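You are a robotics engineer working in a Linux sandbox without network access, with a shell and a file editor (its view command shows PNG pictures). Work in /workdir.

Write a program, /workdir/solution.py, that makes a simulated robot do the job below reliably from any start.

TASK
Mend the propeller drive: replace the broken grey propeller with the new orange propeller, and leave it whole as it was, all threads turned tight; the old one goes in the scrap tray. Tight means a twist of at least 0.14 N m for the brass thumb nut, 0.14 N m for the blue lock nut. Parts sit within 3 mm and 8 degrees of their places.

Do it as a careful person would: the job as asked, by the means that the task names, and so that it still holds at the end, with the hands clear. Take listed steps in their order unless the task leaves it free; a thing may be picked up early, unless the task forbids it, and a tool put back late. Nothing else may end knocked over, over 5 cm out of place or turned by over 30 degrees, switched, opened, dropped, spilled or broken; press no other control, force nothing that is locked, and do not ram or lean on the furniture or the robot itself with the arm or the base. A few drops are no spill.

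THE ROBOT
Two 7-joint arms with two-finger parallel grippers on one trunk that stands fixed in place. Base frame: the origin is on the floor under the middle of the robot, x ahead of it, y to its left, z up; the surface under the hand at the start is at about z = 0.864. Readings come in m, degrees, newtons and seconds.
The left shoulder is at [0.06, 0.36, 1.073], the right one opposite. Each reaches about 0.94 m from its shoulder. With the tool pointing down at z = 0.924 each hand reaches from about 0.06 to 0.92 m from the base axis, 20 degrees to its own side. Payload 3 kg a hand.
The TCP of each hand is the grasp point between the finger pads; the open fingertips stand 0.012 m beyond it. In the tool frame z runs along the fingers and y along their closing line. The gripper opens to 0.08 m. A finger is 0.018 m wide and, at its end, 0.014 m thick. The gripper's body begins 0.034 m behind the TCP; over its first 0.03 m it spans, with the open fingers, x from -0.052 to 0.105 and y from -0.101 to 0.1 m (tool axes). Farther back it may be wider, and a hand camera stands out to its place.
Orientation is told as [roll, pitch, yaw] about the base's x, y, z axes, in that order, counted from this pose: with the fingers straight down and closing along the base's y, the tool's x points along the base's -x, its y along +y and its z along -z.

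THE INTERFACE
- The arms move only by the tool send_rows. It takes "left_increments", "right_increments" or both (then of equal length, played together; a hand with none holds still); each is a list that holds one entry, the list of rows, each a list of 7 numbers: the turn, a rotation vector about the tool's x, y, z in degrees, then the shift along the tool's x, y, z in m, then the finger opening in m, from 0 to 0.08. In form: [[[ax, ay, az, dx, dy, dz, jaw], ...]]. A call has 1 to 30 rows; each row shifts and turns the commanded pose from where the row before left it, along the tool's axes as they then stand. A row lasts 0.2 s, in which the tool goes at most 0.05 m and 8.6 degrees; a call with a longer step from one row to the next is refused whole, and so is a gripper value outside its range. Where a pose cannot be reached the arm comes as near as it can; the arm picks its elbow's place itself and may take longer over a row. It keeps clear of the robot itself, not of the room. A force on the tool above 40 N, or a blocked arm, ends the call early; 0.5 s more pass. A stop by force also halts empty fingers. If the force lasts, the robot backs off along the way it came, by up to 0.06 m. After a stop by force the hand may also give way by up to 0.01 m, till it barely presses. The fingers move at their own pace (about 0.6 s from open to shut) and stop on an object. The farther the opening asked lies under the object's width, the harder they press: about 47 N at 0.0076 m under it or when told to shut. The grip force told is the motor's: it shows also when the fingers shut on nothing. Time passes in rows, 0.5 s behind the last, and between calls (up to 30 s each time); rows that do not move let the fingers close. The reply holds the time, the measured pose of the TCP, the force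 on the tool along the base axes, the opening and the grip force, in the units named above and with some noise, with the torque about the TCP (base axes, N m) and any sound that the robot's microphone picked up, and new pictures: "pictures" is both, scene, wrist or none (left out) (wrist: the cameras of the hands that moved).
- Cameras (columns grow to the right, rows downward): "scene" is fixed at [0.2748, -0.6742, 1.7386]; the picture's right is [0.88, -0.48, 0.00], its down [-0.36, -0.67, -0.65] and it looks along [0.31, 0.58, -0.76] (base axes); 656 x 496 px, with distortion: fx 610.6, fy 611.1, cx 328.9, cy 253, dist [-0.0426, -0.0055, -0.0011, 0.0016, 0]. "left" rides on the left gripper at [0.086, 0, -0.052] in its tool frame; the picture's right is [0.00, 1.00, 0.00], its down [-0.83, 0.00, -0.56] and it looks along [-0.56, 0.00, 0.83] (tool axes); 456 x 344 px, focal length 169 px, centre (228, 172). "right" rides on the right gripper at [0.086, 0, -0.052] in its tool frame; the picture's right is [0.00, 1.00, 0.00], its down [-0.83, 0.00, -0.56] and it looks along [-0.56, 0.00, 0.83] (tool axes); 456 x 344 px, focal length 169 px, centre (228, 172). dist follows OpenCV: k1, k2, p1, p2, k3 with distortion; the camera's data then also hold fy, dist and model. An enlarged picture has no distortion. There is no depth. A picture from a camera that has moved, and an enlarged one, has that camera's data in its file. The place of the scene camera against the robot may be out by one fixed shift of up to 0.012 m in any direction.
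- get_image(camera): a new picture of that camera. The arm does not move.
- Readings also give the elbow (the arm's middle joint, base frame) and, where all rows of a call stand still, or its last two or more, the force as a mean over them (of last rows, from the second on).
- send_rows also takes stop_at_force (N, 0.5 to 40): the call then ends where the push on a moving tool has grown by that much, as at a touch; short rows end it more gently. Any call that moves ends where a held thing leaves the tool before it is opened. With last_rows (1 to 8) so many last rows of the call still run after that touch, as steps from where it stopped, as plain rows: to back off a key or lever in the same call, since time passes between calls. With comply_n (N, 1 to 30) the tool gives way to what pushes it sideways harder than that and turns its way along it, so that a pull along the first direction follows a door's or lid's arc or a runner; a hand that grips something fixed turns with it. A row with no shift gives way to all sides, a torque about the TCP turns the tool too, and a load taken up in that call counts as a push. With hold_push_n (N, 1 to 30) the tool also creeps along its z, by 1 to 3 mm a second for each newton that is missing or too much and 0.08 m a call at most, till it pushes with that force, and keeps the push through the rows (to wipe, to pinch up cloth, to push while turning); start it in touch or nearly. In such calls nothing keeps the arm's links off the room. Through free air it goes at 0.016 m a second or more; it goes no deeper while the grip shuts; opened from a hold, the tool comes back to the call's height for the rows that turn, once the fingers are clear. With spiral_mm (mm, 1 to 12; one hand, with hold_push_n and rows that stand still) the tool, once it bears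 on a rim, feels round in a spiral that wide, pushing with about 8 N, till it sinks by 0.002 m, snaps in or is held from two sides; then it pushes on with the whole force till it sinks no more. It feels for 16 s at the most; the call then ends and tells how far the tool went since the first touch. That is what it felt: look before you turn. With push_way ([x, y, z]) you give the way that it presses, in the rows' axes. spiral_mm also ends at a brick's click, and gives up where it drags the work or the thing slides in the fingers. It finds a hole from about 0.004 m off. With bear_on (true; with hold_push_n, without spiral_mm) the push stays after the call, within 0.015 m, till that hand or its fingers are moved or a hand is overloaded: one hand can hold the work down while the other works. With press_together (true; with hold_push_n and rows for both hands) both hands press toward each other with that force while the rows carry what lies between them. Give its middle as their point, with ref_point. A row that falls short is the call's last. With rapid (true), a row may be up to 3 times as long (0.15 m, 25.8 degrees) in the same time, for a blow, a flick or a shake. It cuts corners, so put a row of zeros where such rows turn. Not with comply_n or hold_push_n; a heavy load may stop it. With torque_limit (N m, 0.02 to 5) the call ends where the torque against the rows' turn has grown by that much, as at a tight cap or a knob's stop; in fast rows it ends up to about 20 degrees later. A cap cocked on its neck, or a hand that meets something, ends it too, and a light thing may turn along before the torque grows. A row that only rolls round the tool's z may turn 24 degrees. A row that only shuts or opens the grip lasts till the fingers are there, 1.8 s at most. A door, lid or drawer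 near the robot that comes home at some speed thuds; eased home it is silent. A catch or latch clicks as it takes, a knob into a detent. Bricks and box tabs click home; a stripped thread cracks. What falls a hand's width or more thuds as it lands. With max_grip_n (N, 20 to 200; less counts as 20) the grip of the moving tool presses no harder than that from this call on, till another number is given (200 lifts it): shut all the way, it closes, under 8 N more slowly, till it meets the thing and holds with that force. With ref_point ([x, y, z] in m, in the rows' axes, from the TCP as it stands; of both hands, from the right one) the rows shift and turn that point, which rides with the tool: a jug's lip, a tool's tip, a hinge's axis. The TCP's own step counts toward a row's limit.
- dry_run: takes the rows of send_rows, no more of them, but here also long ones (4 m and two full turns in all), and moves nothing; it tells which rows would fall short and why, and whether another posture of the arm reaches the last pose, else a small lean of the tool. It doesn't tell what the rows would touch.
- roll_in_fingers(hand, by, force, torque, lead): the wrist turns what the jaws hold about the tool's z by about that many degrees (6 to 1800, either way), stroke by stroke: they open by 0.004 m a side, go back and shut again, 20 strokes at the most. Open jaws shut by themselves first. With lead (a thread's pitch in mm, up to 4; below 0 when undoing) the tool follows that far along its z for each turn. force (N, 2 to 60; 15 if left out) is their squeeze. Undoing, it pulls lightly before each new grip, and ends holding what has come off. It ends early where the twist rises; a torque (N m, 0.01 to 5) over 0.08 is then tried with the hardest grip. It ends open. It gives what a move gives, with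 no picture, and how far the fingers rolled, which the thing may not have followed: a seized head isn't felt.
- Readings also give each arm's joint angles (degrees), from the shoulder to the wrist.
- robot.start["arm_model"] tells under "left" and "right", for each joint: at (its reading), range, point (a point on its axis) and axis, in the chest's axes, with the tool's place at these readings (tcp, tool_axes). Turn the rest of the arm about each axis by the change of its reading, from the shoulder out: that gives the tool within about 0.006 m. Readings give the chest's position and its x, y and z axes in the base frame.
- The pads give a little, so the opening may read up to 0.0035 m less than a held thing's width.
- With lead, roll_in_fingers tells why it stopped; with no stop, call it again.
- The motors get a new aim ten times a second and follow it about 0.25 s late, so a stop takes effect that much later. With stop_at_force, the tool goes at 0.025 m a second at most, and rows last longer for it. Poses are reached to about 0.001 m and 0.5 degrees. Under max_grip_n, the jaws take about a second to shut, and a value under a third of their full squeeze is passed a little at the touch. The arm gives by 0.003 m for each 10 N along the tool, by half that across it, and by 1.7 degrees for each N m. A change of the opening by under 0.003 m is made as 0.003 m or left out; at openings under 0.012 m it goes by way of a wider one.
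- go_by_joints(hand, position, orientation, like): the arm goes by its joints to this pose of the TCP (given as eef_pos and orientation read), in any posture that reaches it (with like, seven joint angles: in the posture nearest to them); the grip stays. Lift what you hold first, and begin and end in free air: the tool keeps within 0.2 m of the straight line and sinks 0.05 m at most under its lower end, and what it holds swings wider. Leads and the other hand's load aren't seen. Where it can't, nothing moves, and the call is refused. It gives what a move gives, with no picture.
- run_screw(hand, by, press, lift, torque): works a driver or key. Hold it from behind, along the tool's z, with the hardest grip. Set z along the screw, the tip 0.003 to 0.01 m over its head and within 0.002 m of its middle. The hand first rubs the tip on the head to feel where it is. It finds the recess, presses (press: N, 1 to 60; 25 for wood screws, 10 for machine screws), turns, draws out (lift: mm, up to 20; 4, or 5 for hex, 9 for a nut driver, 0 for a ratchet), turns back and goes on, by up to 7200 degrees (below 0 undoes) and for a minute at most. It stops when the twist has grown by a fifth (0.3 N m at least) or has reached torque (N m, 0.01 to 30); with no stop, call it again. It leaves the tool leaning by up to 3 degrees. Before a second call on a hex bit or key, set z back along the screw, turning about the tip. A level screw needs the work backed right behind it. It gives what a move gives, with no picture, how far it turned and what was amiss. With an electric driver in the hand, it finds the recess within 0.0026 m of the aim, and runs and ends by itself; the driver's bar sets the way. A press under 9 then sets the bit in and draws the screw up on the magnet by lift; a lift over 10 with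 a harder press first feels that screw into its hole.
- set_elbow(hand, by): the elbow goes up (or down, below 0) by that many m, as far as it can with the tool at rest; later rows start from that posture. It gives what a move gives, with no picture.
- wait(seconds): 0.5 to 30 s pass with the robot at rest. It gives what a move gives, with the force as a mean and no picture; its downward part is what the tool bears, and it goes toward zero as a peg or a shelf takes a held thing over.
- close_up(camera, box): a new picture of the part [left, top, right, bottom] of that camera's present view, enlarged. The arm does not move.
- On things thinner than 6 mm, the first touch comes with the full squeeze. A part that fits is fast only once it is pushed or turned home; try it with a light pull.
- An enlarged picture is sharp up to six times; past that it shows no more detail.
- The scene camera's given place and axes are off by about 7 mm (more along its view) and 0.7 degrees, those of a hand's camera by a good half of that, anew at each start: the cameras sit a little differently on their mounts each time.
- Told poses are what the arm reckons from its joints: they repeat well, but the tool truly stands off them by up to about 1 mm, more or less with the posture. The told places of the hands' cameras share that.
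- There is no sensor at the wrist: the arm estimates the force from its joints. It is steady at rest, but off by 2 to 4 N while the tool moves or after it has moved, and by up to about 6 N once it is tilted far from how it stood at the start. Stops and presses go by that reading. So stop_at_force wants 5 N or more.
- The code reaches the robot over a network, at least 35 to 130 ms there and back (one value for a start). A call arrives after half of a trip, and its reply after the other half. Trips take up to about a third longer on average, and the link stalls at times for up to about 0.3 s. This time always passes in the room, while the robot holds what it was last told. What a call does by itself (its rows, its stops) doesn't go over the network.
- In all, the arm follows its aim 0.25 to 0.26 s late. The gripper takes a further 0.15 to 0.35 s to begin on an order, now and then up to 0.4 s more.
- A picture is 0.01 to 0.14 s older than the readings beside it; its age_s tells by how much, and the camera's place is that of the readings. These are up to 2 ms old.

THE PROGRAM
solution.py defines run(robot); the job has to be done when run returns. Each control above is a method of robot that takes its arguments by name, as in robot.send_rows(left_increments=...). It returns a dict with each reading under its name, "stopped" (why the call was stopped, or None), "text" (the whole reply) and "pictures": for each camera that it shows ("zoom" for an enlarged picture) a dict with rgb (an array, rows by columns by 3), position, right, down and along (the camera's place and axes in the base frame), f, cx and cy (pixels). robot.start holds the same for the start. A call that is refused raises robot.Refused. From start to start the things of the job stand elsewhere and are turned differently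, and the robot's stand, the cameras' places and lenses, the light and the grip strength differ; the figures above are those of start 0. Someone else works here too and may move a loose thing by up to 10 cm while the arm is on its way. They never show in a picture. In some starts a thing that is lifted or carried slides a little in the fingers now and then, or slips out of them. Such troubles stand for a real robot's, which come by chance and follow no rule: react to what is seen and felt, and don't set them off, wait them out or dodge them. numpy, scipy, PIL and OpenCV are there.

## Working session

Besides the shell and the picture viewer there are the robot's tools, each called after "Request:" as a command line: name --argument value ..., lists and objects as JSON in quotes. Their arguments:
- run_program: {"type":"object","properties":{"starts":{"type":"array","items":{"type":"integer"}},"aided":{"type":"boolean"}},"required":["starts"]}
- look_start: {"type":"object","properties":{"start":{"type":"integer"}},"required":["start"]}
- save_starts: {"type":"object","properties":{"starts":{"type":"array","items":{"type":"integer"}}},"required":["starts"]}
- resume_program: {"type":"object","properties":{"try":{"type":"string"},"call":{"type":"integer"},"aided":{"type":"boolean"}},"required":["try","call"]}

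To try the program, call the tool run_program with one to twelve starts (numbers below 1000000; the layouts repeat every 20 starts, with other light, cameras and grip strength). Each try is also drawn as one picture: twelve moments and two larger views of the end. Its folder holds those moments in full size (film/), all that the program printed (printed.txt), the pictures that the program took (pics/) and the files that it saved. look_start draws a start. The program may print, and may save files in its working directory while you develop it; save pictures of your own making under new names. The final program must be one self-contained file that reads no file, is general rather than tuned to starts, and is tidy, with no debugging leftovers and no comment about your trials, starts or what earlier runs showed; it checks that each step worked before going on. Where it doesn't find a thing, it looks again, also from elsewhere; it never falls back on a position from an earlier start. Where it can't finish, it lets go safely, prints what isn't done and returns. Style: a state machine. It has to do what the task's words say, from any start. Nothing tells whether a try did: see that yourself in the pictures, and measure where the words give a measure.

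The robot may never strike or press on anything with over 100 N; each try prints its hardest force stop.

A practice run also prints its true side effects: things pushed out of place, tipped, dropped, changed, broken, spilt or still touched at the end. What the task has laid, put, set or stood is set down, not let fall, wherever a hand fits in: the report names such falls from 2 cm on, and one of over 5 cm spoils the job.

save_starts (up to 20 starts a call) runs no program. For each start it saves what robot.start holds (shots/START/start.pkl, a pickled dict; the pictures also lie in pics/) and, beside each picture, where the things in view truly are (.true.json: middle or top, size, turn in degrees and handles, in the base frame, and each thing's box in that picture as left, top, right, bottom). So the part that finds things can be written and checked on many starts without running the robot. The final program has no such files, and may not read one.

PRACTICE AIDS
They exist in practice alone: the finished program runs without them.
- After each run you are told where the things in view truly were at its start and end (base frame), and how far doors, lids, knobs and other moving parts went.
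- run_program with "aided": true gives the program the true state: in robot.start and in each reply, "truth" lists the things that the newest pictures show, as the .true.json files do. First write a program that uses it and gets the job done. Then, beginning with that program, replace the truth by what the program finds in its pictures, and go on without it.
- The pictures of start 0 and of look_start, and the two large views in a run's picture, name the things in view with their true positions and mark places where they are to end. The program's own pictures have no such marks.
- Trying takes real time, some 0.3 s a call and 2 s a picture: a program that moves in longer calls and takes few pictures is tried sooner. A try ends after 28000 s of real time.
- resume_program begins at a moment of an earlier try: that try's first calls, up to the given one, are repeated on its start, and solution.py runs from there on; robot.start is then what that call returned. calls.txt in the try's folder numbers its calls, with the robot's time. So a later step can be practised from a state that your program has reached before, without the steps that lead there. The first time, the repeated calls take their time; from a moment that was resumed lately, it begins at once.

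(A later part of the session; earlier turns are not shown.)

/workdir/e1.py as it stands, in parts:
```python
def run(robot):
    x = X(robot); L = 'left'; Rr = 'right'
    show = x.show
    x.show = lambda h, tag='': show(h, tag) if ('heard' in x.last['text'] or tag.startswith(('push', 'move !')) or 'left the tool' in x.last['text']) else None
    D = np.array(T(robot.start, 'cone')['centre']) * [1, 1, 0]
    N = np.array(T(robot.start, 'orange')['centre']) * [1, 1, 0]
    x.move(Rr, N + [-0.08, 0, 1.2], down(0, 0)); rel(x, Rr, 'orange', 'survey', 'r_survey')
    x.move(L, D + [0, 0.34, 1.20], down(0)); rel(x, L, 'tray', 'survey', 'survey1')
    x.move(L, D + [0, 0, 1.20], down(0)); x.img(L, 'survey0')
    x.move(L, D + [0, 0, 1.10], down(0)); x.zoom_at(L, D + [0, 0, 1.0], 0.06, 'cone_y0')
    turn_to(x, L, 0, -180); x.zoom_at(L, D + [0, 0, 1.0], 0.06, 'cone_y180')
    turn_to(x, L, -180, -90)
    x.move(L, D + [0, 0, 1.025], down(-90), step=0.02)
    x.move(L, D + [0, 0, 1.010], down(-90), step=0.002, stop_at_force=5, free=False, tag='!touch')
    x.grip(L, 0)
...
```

View /workdir/tmp/m1.png

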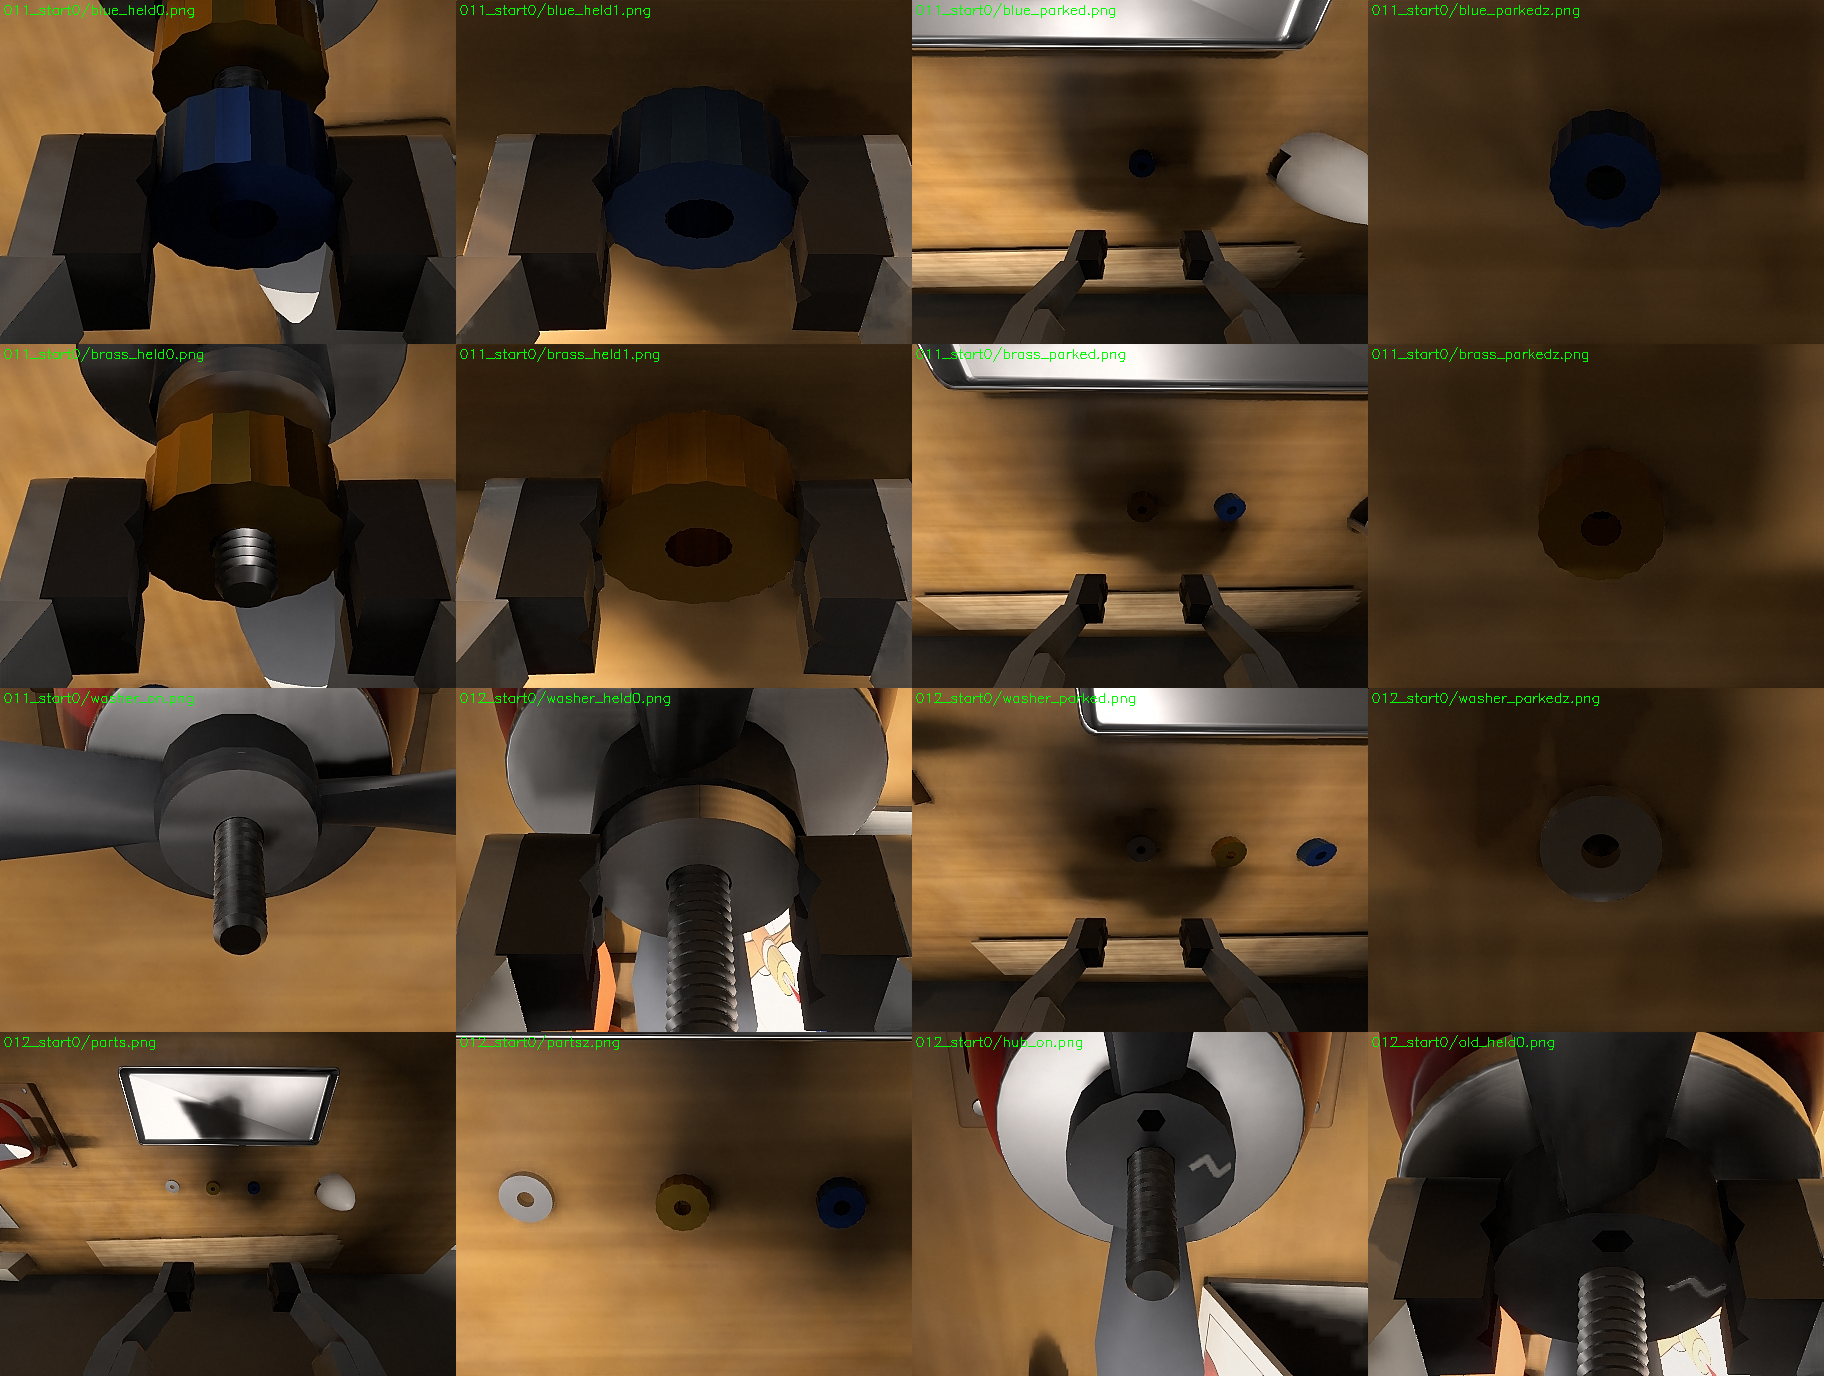

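View /workdir/tmp/m2.png

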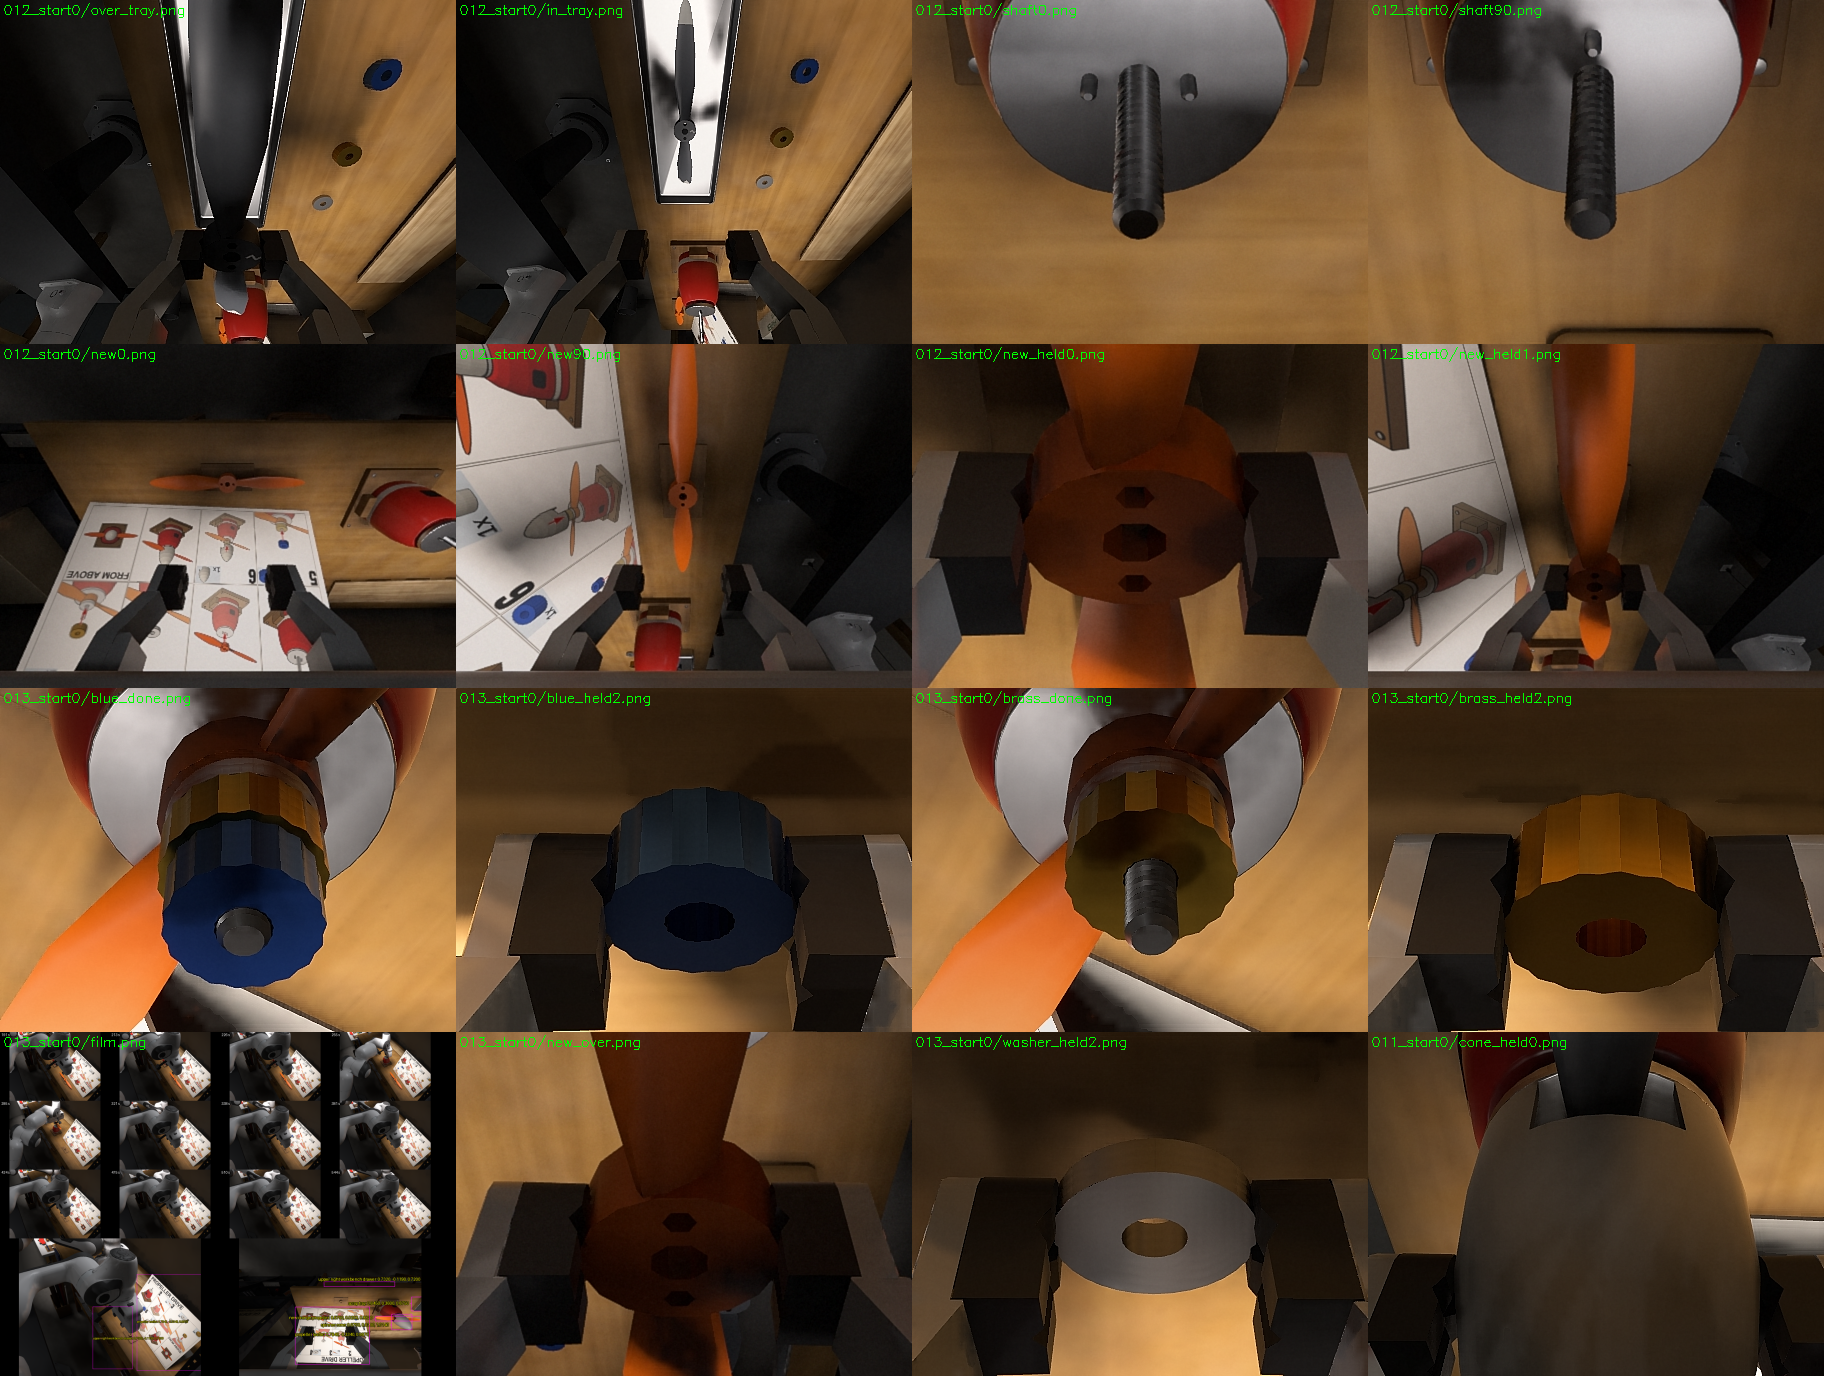

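```bash
cd /workdir && python3 - <<'E'
import pickle, json, glob, numpy as np
d=pickle.load(open('runs/014_start1/survey0.pkl','rb'))
t=d['truth']
if isinstance(t,dict): t=t.get('things',t)
for a in t: print({k:v for k,v in a.items() if k not in('box',)})
print(d['pic'].keys())
rows={}
for s in range(20):
    for f in glob.glob(f'shots/{s}/pics/*.true.json'):
        j=json.load(open(f)); j=j.get('things',j) if isinstance(j,dict) else j
        for a in j:
            if 'centre' in a: rows.setdefault(a['name'],{})[s]=a['centre']+[a.get('yaw',0) or 0]
for n,v in rows.items():
    A=np.array(list(v.values()),float); print(n,len(v),A.min(0),A.max(0))
s=pickle.load(open('shots/0/start.pkl','rb'))
print([ (j['at'],j['range']) for j in s['arm_model']['left']['joints']] if 'joints' in s['arm_model']['left'] else s['arm_model']['left'])
print([ (j['at'],j['range']) for j in s['arm_model']['right']['joints']] if 'joints' in s['arm_model']['left'] else '')
print(s.keys())
E
```

```text
{'name': 'new orange propeller', 'centre': [0.63, -0.28, 0.89], 'size': [0.254, 0.029, 0.012], 'yaw': -90.0, 'tilt': 0, 'foot_top_z': [0.884, 0.896]}
{'name': 'spinner cone', 'centre': [0.675, 0.02, 1.013], 'size': [0.058, 0.058, 0.074], 'yaw': -90.0, 'tilt': 0, 'foot_top_z': [0.976, 1.05]}
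{'name': 'broken grey propeller', 'centre': [0.675, 0.038, 0.982], 'size': [0.217, 0.029, 0.012], 'yaw': -90.0, 'tilt': 0, 'foot_top_z': [0.976, 0.988]}
{'name': 'scrap tray', 'top': [0.645, 0.36, 0.868], 'size': [0.28, 0.09], 'yaw': -90.0}
{'name': 'propeller leaflet', 'centre': [0.807, -0.302, 0.997], 'size': [0.42, 0.193, 0.265], 'yaw': -93.0, 'tilt': 0, 'foot_top_z': [0.864, 1.129]}
dict_keys(['position', 'right', 'down', 'along', 'f', 'cx', 'cy', 'age_s', 'rgb'])
new orange propeller 20 [  0.63  -0.33   0.89 -90.  ] [  0.63  -0.28   0.89 -90.  ]
spinner cone 20 [ 6.750e-01 -3.000e-02  1.013e+00 -9.000e+01] [ 6.750e-01  2.000e-02  1.013e+00 -9.000e+01]
broken grey propeller 20 [ 6.75e-01 -1.20e-02  9.82e-01 -9.00e+01] [ 6.75e-01  3.90e-02  9.82e-01 -9.00e+01]
propeller leaflet 11 [  0.774  -0.389   0.997 -98.   ] [  0.806  -0.307   0.997 -83.   ]
scrap tray 13 [  0.645   0.31    0.875 -90.   ] [  0.645   0.36    0.875 -90.   ]
{'at': [3.23, -23.26, 5.7, 118.91, 2.25, 84.25, 8.22], 'range': [[-164.0, 164.0], [-99.0, 99.0], [-164.0, 164.0], [6.0, 174.0], [-164.0, 164.0], [-33.0, 179.0], [-209.0, 119.0]], 'point': [[0.06, 0.36, 0.0], [0.06, 0.36, 0.0], [-0.0646, 0.367, 0.2903], [0.0102, 0.3546, 0.3227], [0.3961, 0.2955, 0.3663], [0.3961, 0.2955, 0.3663], [0.4832, 0.2829, 0.2593]], 'axis': [[0.0, 0.0, -1.0], [0.0563, 0.9984, 0.0], [0.3943, -0.0222, -0.9187], [0.1471, 0.9884, 0.0392], [-0.9847, 0.1425, 0.1001], [0.1433, 0.9897, 0.0001], [-0.0001, -0.0001, 1.0]], 'slides': [False, False, False, False, False, False, False], 'tcp': [0.4832, 0.2829, 0.1593], 'tool_axes': [[-1.0, 0.0002, -0.0001], [0.0002, 1.0, 0.0001], [0.0001, 0.0001, -1.0]]}

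dict_keys(['stopped', 'text', 't', 'left_eef_pos', 'left_orientation', 'left_contact_force', 'left_wrist_torque', 'left_width', 'left_grasp_force', 'left_joint angles', 'left_elbow', 'right_eef_pos', 'right_orientation', 'right_contact_force', 'right_wrist_torque', 'right_width', 'right_grasp_force', 'right_joint angles', 'right_elbow', 'chest position', 'chest axes', 'pictures', 'arm_model'])
```

View /workdir/start0/pics/000_scene.png

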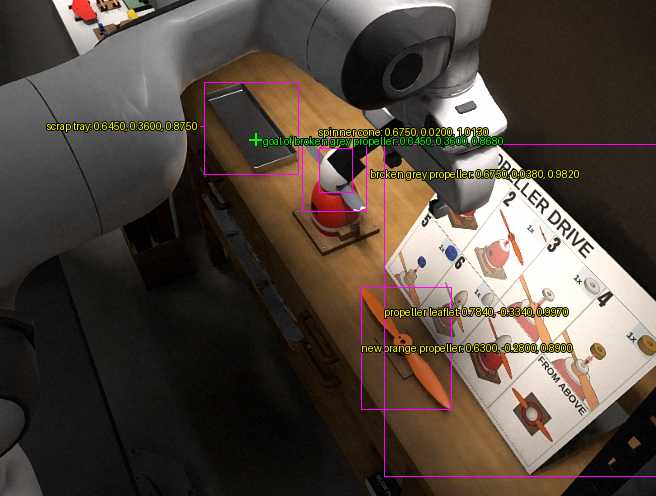

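```bash
cd /workdir && cat > dev.py <<'E'
import pickle, numpy as np, cv2, glob
def load(p): return pickle.load(open(p if p.endswith('.pkl') else p+'.pkl','rb'))
def things(d):
    t=d['truth']
    if isinstance(t,dict): t=t.get('things',t)
    return t or []
def T(d,n):
    for a in things(d):
        if n in a['name']: return a
def proj(c,P):
    d=np.asarray(P,float)-c['position']; z=d@c['along']
    return np.stack([c['cx']+c['f']*(d@c['right'])/z, c['cy']+c['f']*(d@c['down'])/z],-1)
def plan(c,z,x0,x1,y0,y1,res,img=None):
    xs=np.arange(x1,x0,-res); ys=np.arange(y1,y0,-res)
    P=np.stack(np.broadcast_arrays(xs[:,None],ys[None,:],z),-1)
    uv=proj(c,P).astype(np.float32)-0.5
    return cv2.remap(c['rgb'] if img is None else img,uv[...,0],uv[...,1],cv2.INTER_LINEAR)
E
python3 - <<'E'
from dev import *
out=[]
for s in (1,5,19):
    c=load(f'runs/014_start{s}/survey1')['pic']
    p=plan(c,0.864,0.5,1.05,-0.1,0.95,0.0015)
    for x in np.arange(0.5,1.05,0.1): cv2.line(p,(0,int((1.05-x)/0.0015)),(12,int((1.05-x)/0.0015)),(0,255,0))
    for y in np.arange(-0.1,0.95,0.1): cv2.putText(p,'%.1f'%y,(int((0.95-y)/0.0015),12),0,0.4,(0,255,0))
    f=cv2.GaussianBlur(plan(c,0.864,0.5,1.05,-0.1,0.95,0.0015).astype(np.float32),(0,0),1)+3
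    gr=np.clip(f[...,1]/f[...,0]*200,0,255); br=np.clip(f[...,2]/f[...,0]*200,0,255)
    out.append(np.hstack([p,np.dstack([br]*3).astype(np.uint8)]))
cv2.imwrite('tmp/m1.png',np.vstack(out)[:,:,::-1])
# colour stats
for s in (1,2,5,19):
    for n,pts in (('survey0',dict(wood=[0.8,0.15,0.864],wood2=[0.62,0.13,0.864],cone=[0.655,0.02,1.02],red=[0.635,0.02,0.94],blade=[0.675,0.09,0.984],orange=[0.63,-0.22,0.89],tray=[0.645,0.3,0.868],balsa=[0.92,0.2,0.868])),('r_survey',dict(wood=[0.62,-0.48,0.864],wood2=[0.62,-0.11,0.864],orange=[0.63,-0.22,0.89],red=[0.645,0.0,0.94],cone=[0.66,0.01,1.02]))):
        c=load(f'runs/014_start{s}/{n}')['pic']; o=''
        f=cv2.GaussianBlur(c['rgb'].astype(np.float32),(0,0),1)
        for k,P in pts.items():
            P=np.array(P)-[0,0.05 if s==5 else 0,0]; u,v=proj(c,P).astype(int); r,g,b=f[v,u]
            o+=' %s(%d %.2f %.2f)'%(k,r,g/r,b/r)
        print(s,n,o)
E
```

```text
1 survey0  wood(168 0.70 0.38) wood2(138 0.72 0.43) cone(148 0.92 0.84) red(107 0.17 0.09) blade(76 0.96 0.96) orange(206 0.44 0.14) tray(73 0.93 0.86) balsa(160 0.75 0.47)
1 r_survey  wood(125 0.73 0.39) wood2(152 0.74 0.43) orange(213 0.47 0.17) red(170 0.21 0.15) cone(236 0.99 0.95)
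2 survey0  wood(171 0.73 0.42) wood2(122 0.75 0.50) cone(115 0.97 0.90) red(44 0.46 0.34) blade(88 1.01 1.02) orange(188 0.46 0.16) tray(61 0.98 0.94) balsa(142 0.73 0.41)
2 r_survey  wood(119 0.74 0.40) wood2(142 0.73 0.43) orange(200 0.48 0.19) red(159 0.21 0.15) cone(217 0.99 0.95)
5 survey0  wood(161 0.73 0.41) wood2(125 0.75 0.47) cone(113 0.97 0.88) red(74 0.23 0.12) blade(73 1.02 1.03) orange(195 0.46 0.13) tray(60 0.97 0.91) balsa(128 0.75 0.43)
5 r_survey  wood(98 0.69 0.34) wood2(120 0.71 0.38) orange(149 0.55 0.24) red(134 0.17 0.10) cone(189 0.97 0.88)
19 survey0  wood(159 0.73 0.42) wood2(130 0.75 0.49) cone(120 0.96 0.90) red(84 0.17 0.08) blade(71 1.01 1.05) orange(191 0.46 0.16) tray(62 0.97 0.93) balsa(127 0.72 0.41)
19 r_survey  wood(123 0.68 0.35) wood2(144 0.70 0.38) orange(202 0.46 0.18) red(158 0.18 0.12) cone(217 0.94 0.87)
```

View /workdir/tmp/m1.png

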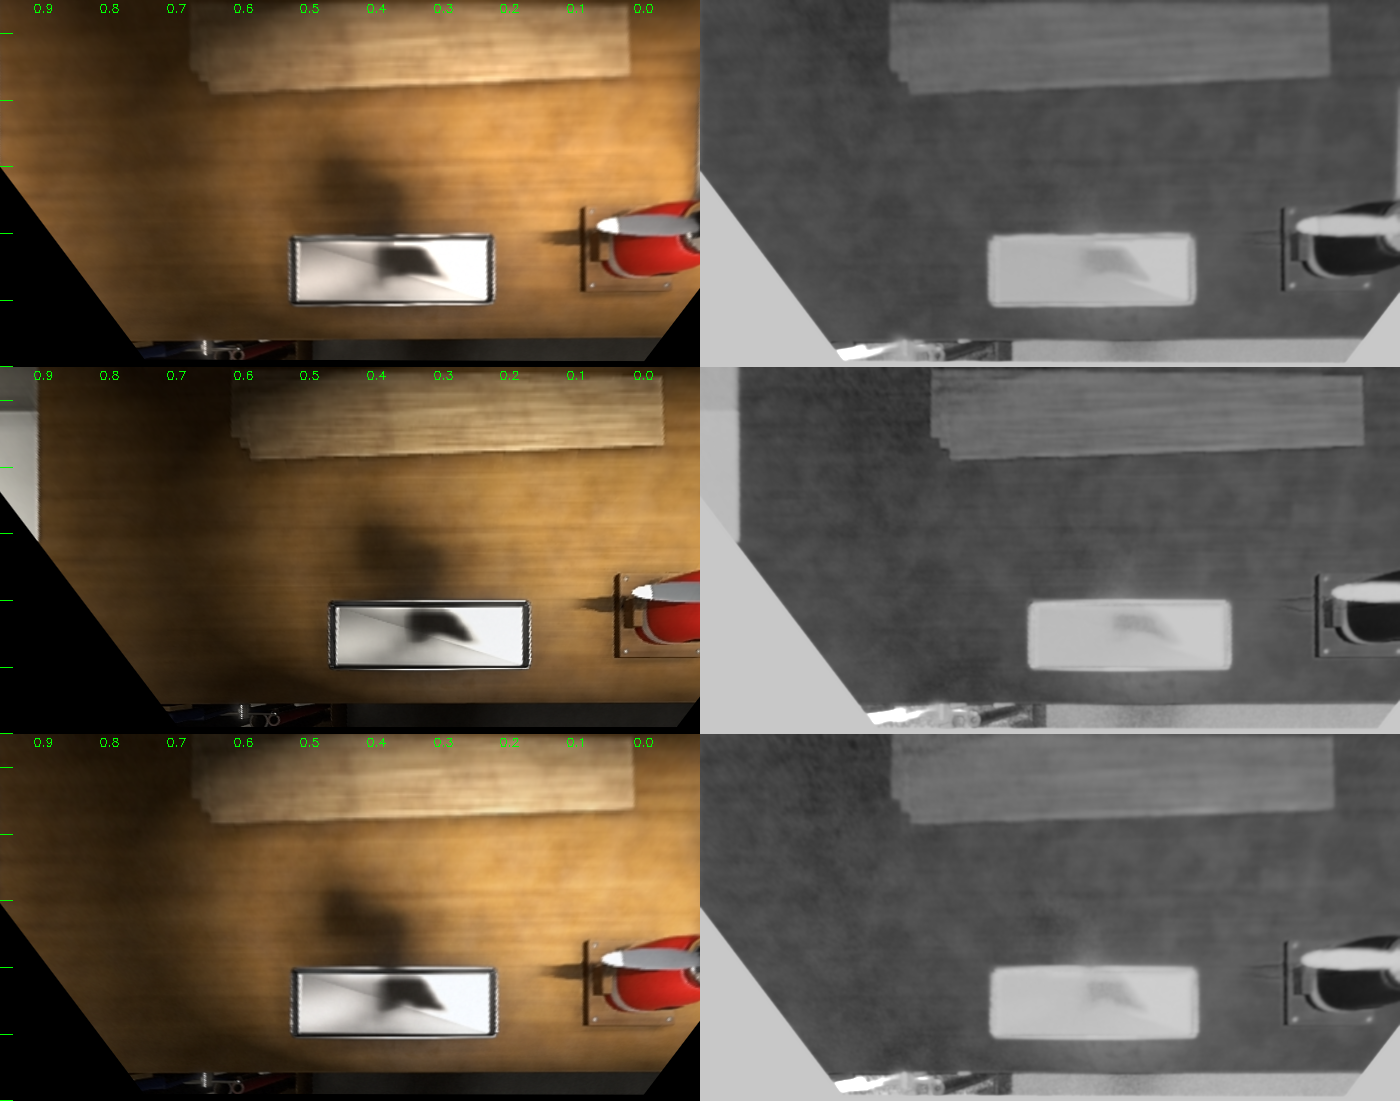

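```bash
cd /workdir && python3 - <<'E'
from dev import *
out=[]
def grid(p,x0,x1,y0,y1,res,cx,cy):
    p=np.ascontiguousarray(p)
    for k in range(-14,15):
        u=int((y1-(cy+k*0.01))/res); cv2.line(p,(u,0),(u,8 if k%5 else p.shape[0]),(0,255,0))
        v=int((x1-(cx+k*0.01))/res); cv2.line(p,(0,v),(8 if k else p.shape[1],v),(0,255,0))
    return p
for f,z,c in (('runs/014_start1/cone_y0',0.982,(0.675,0.02)),('runs/014_start1/cone_y180',0.982,(0.675,0.02)),('runs/012_start0/new90',0.89,(0.63,-0.28)),('runs/014_start1/survey0',0.982,(0.675,0.02)),('runs/014_start1/new_p90',0.896,(0.63,-0.28))):
    d=load(f)['pic']; a=(c[0]-0.03,c[0]+0.03,c[1]-0.14,c[1]+0.14,0.0002)
    out.append(grid(plan(d,z,*a),*a,*c))
cv2.imwrite('tmp/m1.png',np.vstack(out)[:,:,::-1])
E
```

```text
(no output)
```

View /workdir/tmp/m1.png

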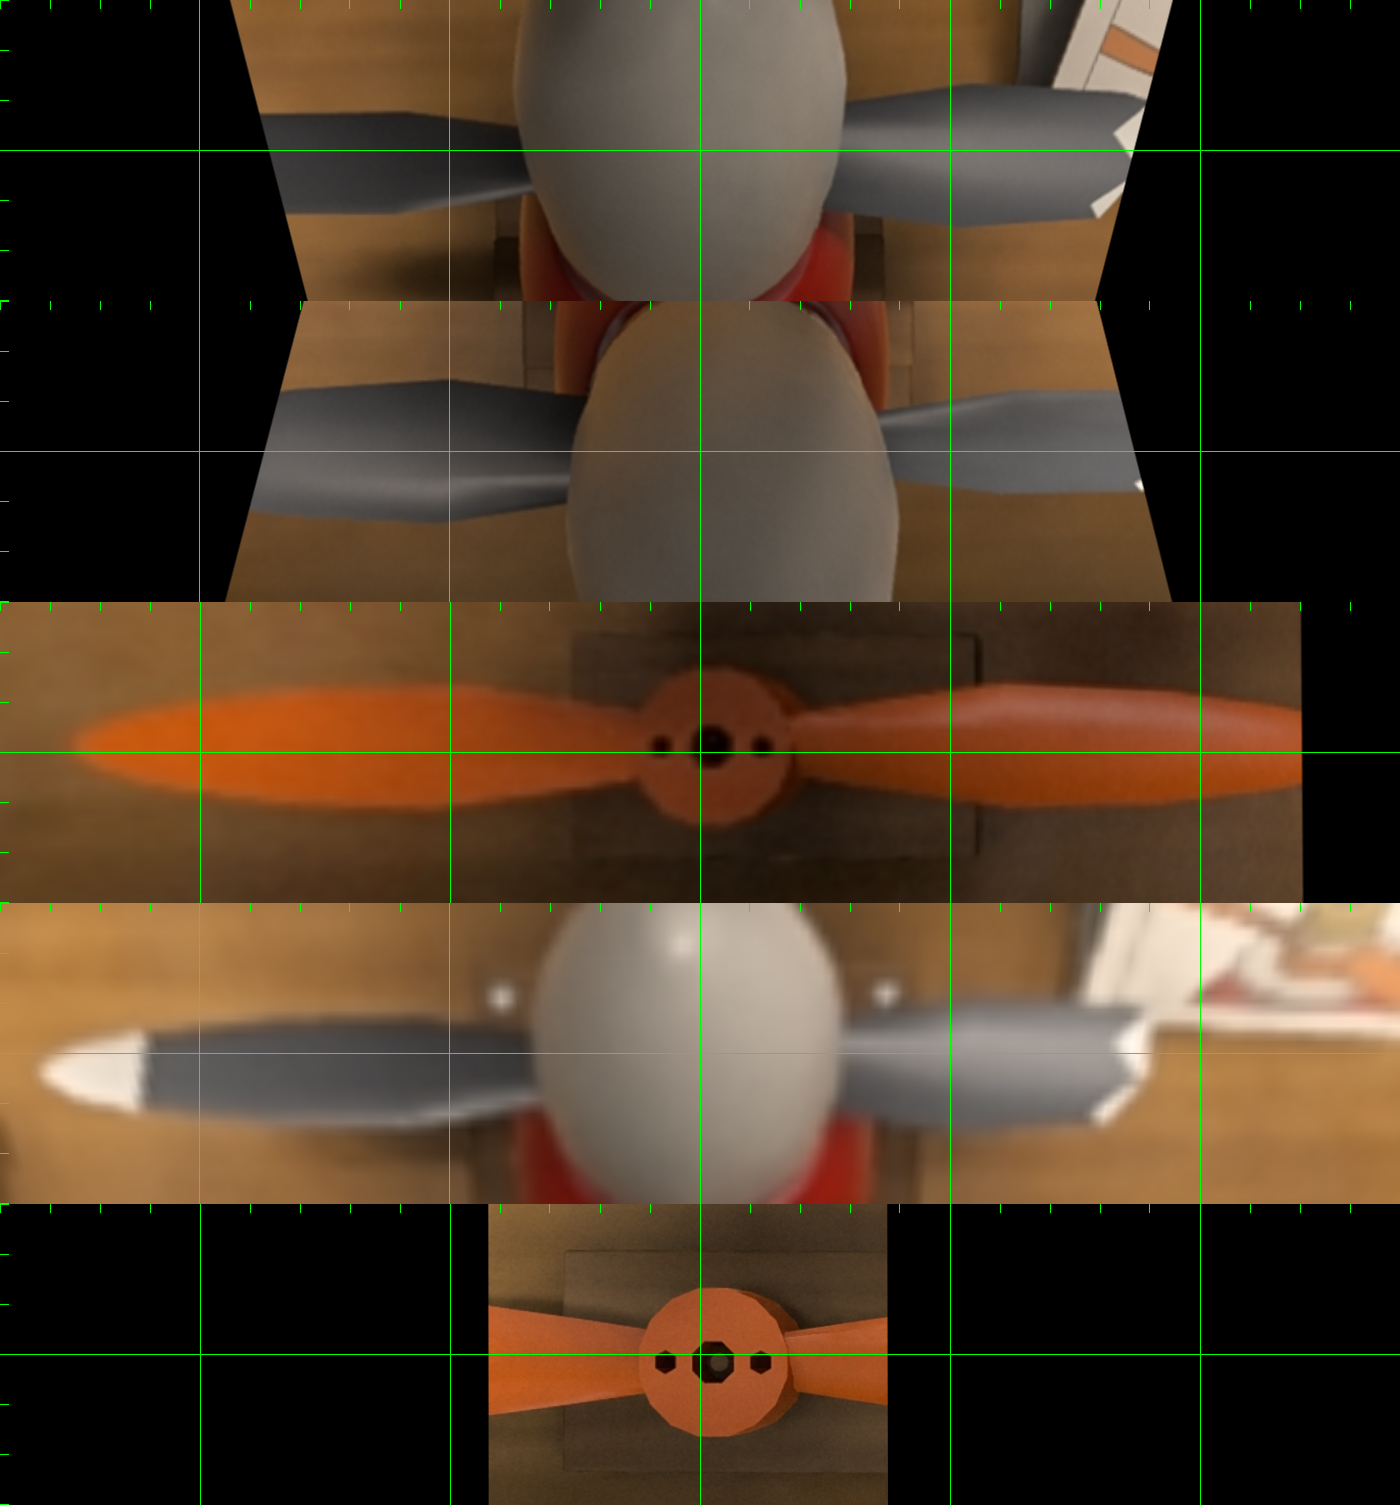

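```bash
cd /workdir && python3 - <<'E'
from dev import *
import json
R={}
for s in range(20):
    st=pickle.load(open(f'shots/{s}/start.pkl','rb'))
    dy=-0.05 if s in (5,12,17) else 0
    for cam,pts in (('left',dict(wood=[0.8,0.25,0.864],wood3=[0.7,0.62,0.864],cone=[0.675,0.02,1.02],red=[0.675,0.02,0.93],tray=[0.645,0.3,0.868])),('right',dict(wood2=[0.6,-0.48,0.864],orange=[0.63,-0.22,0.89],red=[0.675,0.02,0.93],cone=[0.675,0.02,1.02]))):
        c=st['pictures'][cam]
        f=np.log(cv2.GaussianBlur(c['rgb'].astype(np.float32),(0,0),1)+3)
        for k,P in pts.items():
            u,v=proj(c,np.array(P)+[0,dy,0]).astype(int)
            if 0<=u<456 and 0<=v<344:
                r,g,b=f[v,u]; R.setdefault(k,[]).append((np.exp(r),g-r,b-r))
for k,v in R.items():
    v=np.array(v); print(k,len(v),*[np.round(np.percentile(v[:,i],[0,10,50,90,100]),2) for i in range(3)])
for f,n,z in (('011_start0/brass_parkedz','brass',0.875),('011_start0/blue_parkedz','blue',0.875),('012_start0/washer_parkedz','washer',0.869),('012_start0/partsz','brass',0.875),('012_start0/partsz','blue',0.875),('012_start0/partsz','washer',0.869),('014_start2/cone_parkedz','cone',0.9),('014_start5/cone_parkedz','cone',0.9)):
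    d=load('runs/'+f); a=T(d,n); c=d['pic']
    L=np.log(cv2.GaussianBlur(c['rgb'].astype(np.float32),(0,0),1.5)+3)
    o=''
    for r in (0.008,0.022 if n!='cone' else 0.05):
        t=np.linspace(0,6.28,24); P=np.stack([a['centre'][0]+r*np.cos(t),a['centre'][1]+r*np.sin(t),0*t+z],-1)
        uv=proj(c,P).astype(int); q=L[np.clip(uv[:,1],0,343),np.clip(uv[:,0],0,455)]
        o+=' (%d %.2f %.2f)'%(np.exp(np.median(q[:,0])),np.median(q[:,1]-q[:,0]),np.median(q[:,2]-q[:,0]))
    print(f,a['name'],a['centre'],a['size'],o)
E
```

```text
wood 20 [185.52 202.15 226.41 247.18 254.05] [-0.33 -0.31 -0.27 -0.23 -0.19] [-0.96 -0.87 -0.8  -0.72 -0.6 ]
wood3 20 [ 67.08  78.39  87.35  97.95 102.31] [-0.37 -0.35 -0.33 -0.28 -0.25] [-1.13 -1.02 -0.94 -0.85 -0.79]
cone 40 [190.66 227.4  252.93 257.86 257.99] [-0.06 -0.05 -0.    0.01  0.01] [-0.16 -0.09 -0.03  0.    0.02]
red 40 [100.03 126.19 170.16 210.97 229.57] [-1.55 -1.34 -0.92 -0.45 -0.25] [-1.81 -1.54 -1.05 -0.49 -0.32]
tray 20 [ 68.82  86.19 124.86 160.85 199.59] [-0.07 -0.06 -0.03  0.02  0.04] [-0.18 -0.12 -0.05  0.04  0.09]
wood2 20 [ 84.05  99.41 114.46 137.83 160.24] [-0.38 -0.37 -0.32 -0.3  -0.28] [-1.02 -1.01 -0.93 -0.84 -0.77]
orange 20 [133.66 166.1  221.61 252.35 255.28] [-0.81 -0.76 -0.66 -0.5  -0.34] [-1.93 -1.68 -1.43 -1.18 -0.77]
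011_start0/brass_parkedz brass thumb nut [0.781, 0.33, 0.869] [0.027, 0.027, 0.011]  (34 -0.53 -2.09) (53 -0.39 -1.11)
011_start0/blue_parkedz blue lock nut [0.78, 0.41, 0.869] [0.024, 0.024, 0.011]  (7 0.57 1.25) (57 -0.37 -1.05)
012_start0/washer_parkedz propeller washer [0.779, 0.249, 0.866] [0.027, 0.027, 0.005]  (37 -0.20 -0.47) (44 -0.41 -1.19)
012_start0/partsz brass thumb nut [0.781, 0.33, 0.869] [0.027, 0.027, 0.011]  (73 -0.32 -1.63) (103 -0.34 -0.90)
012_start0/partsz blue lock nut [0.78, 0.41, 0.869] [0.024, 0.024, 0.011]  (7 0.61 1.39) (47 -0.36 -0.99)
012_start0/partsz propeller washer [0.779, 0.249, 0.866] [0.027, 0.027, 0.005]  (160 -0.03 -0.05) (185 -0.30 -0.84)
014_start2/cone_parkedz spinner cone [0.78, 0.521, 0.901] [0.058, 0.058, 0.074]  (50 -0.10 -0.27) (53 -0.30 -0.83)
014_start5/cone_parkedz spinner cone [0.781, 0.471, 0.901] [0.058, 0.058, 0.074]  (48 -0.11 -0.30) (60 -0.31 -0.86)
```

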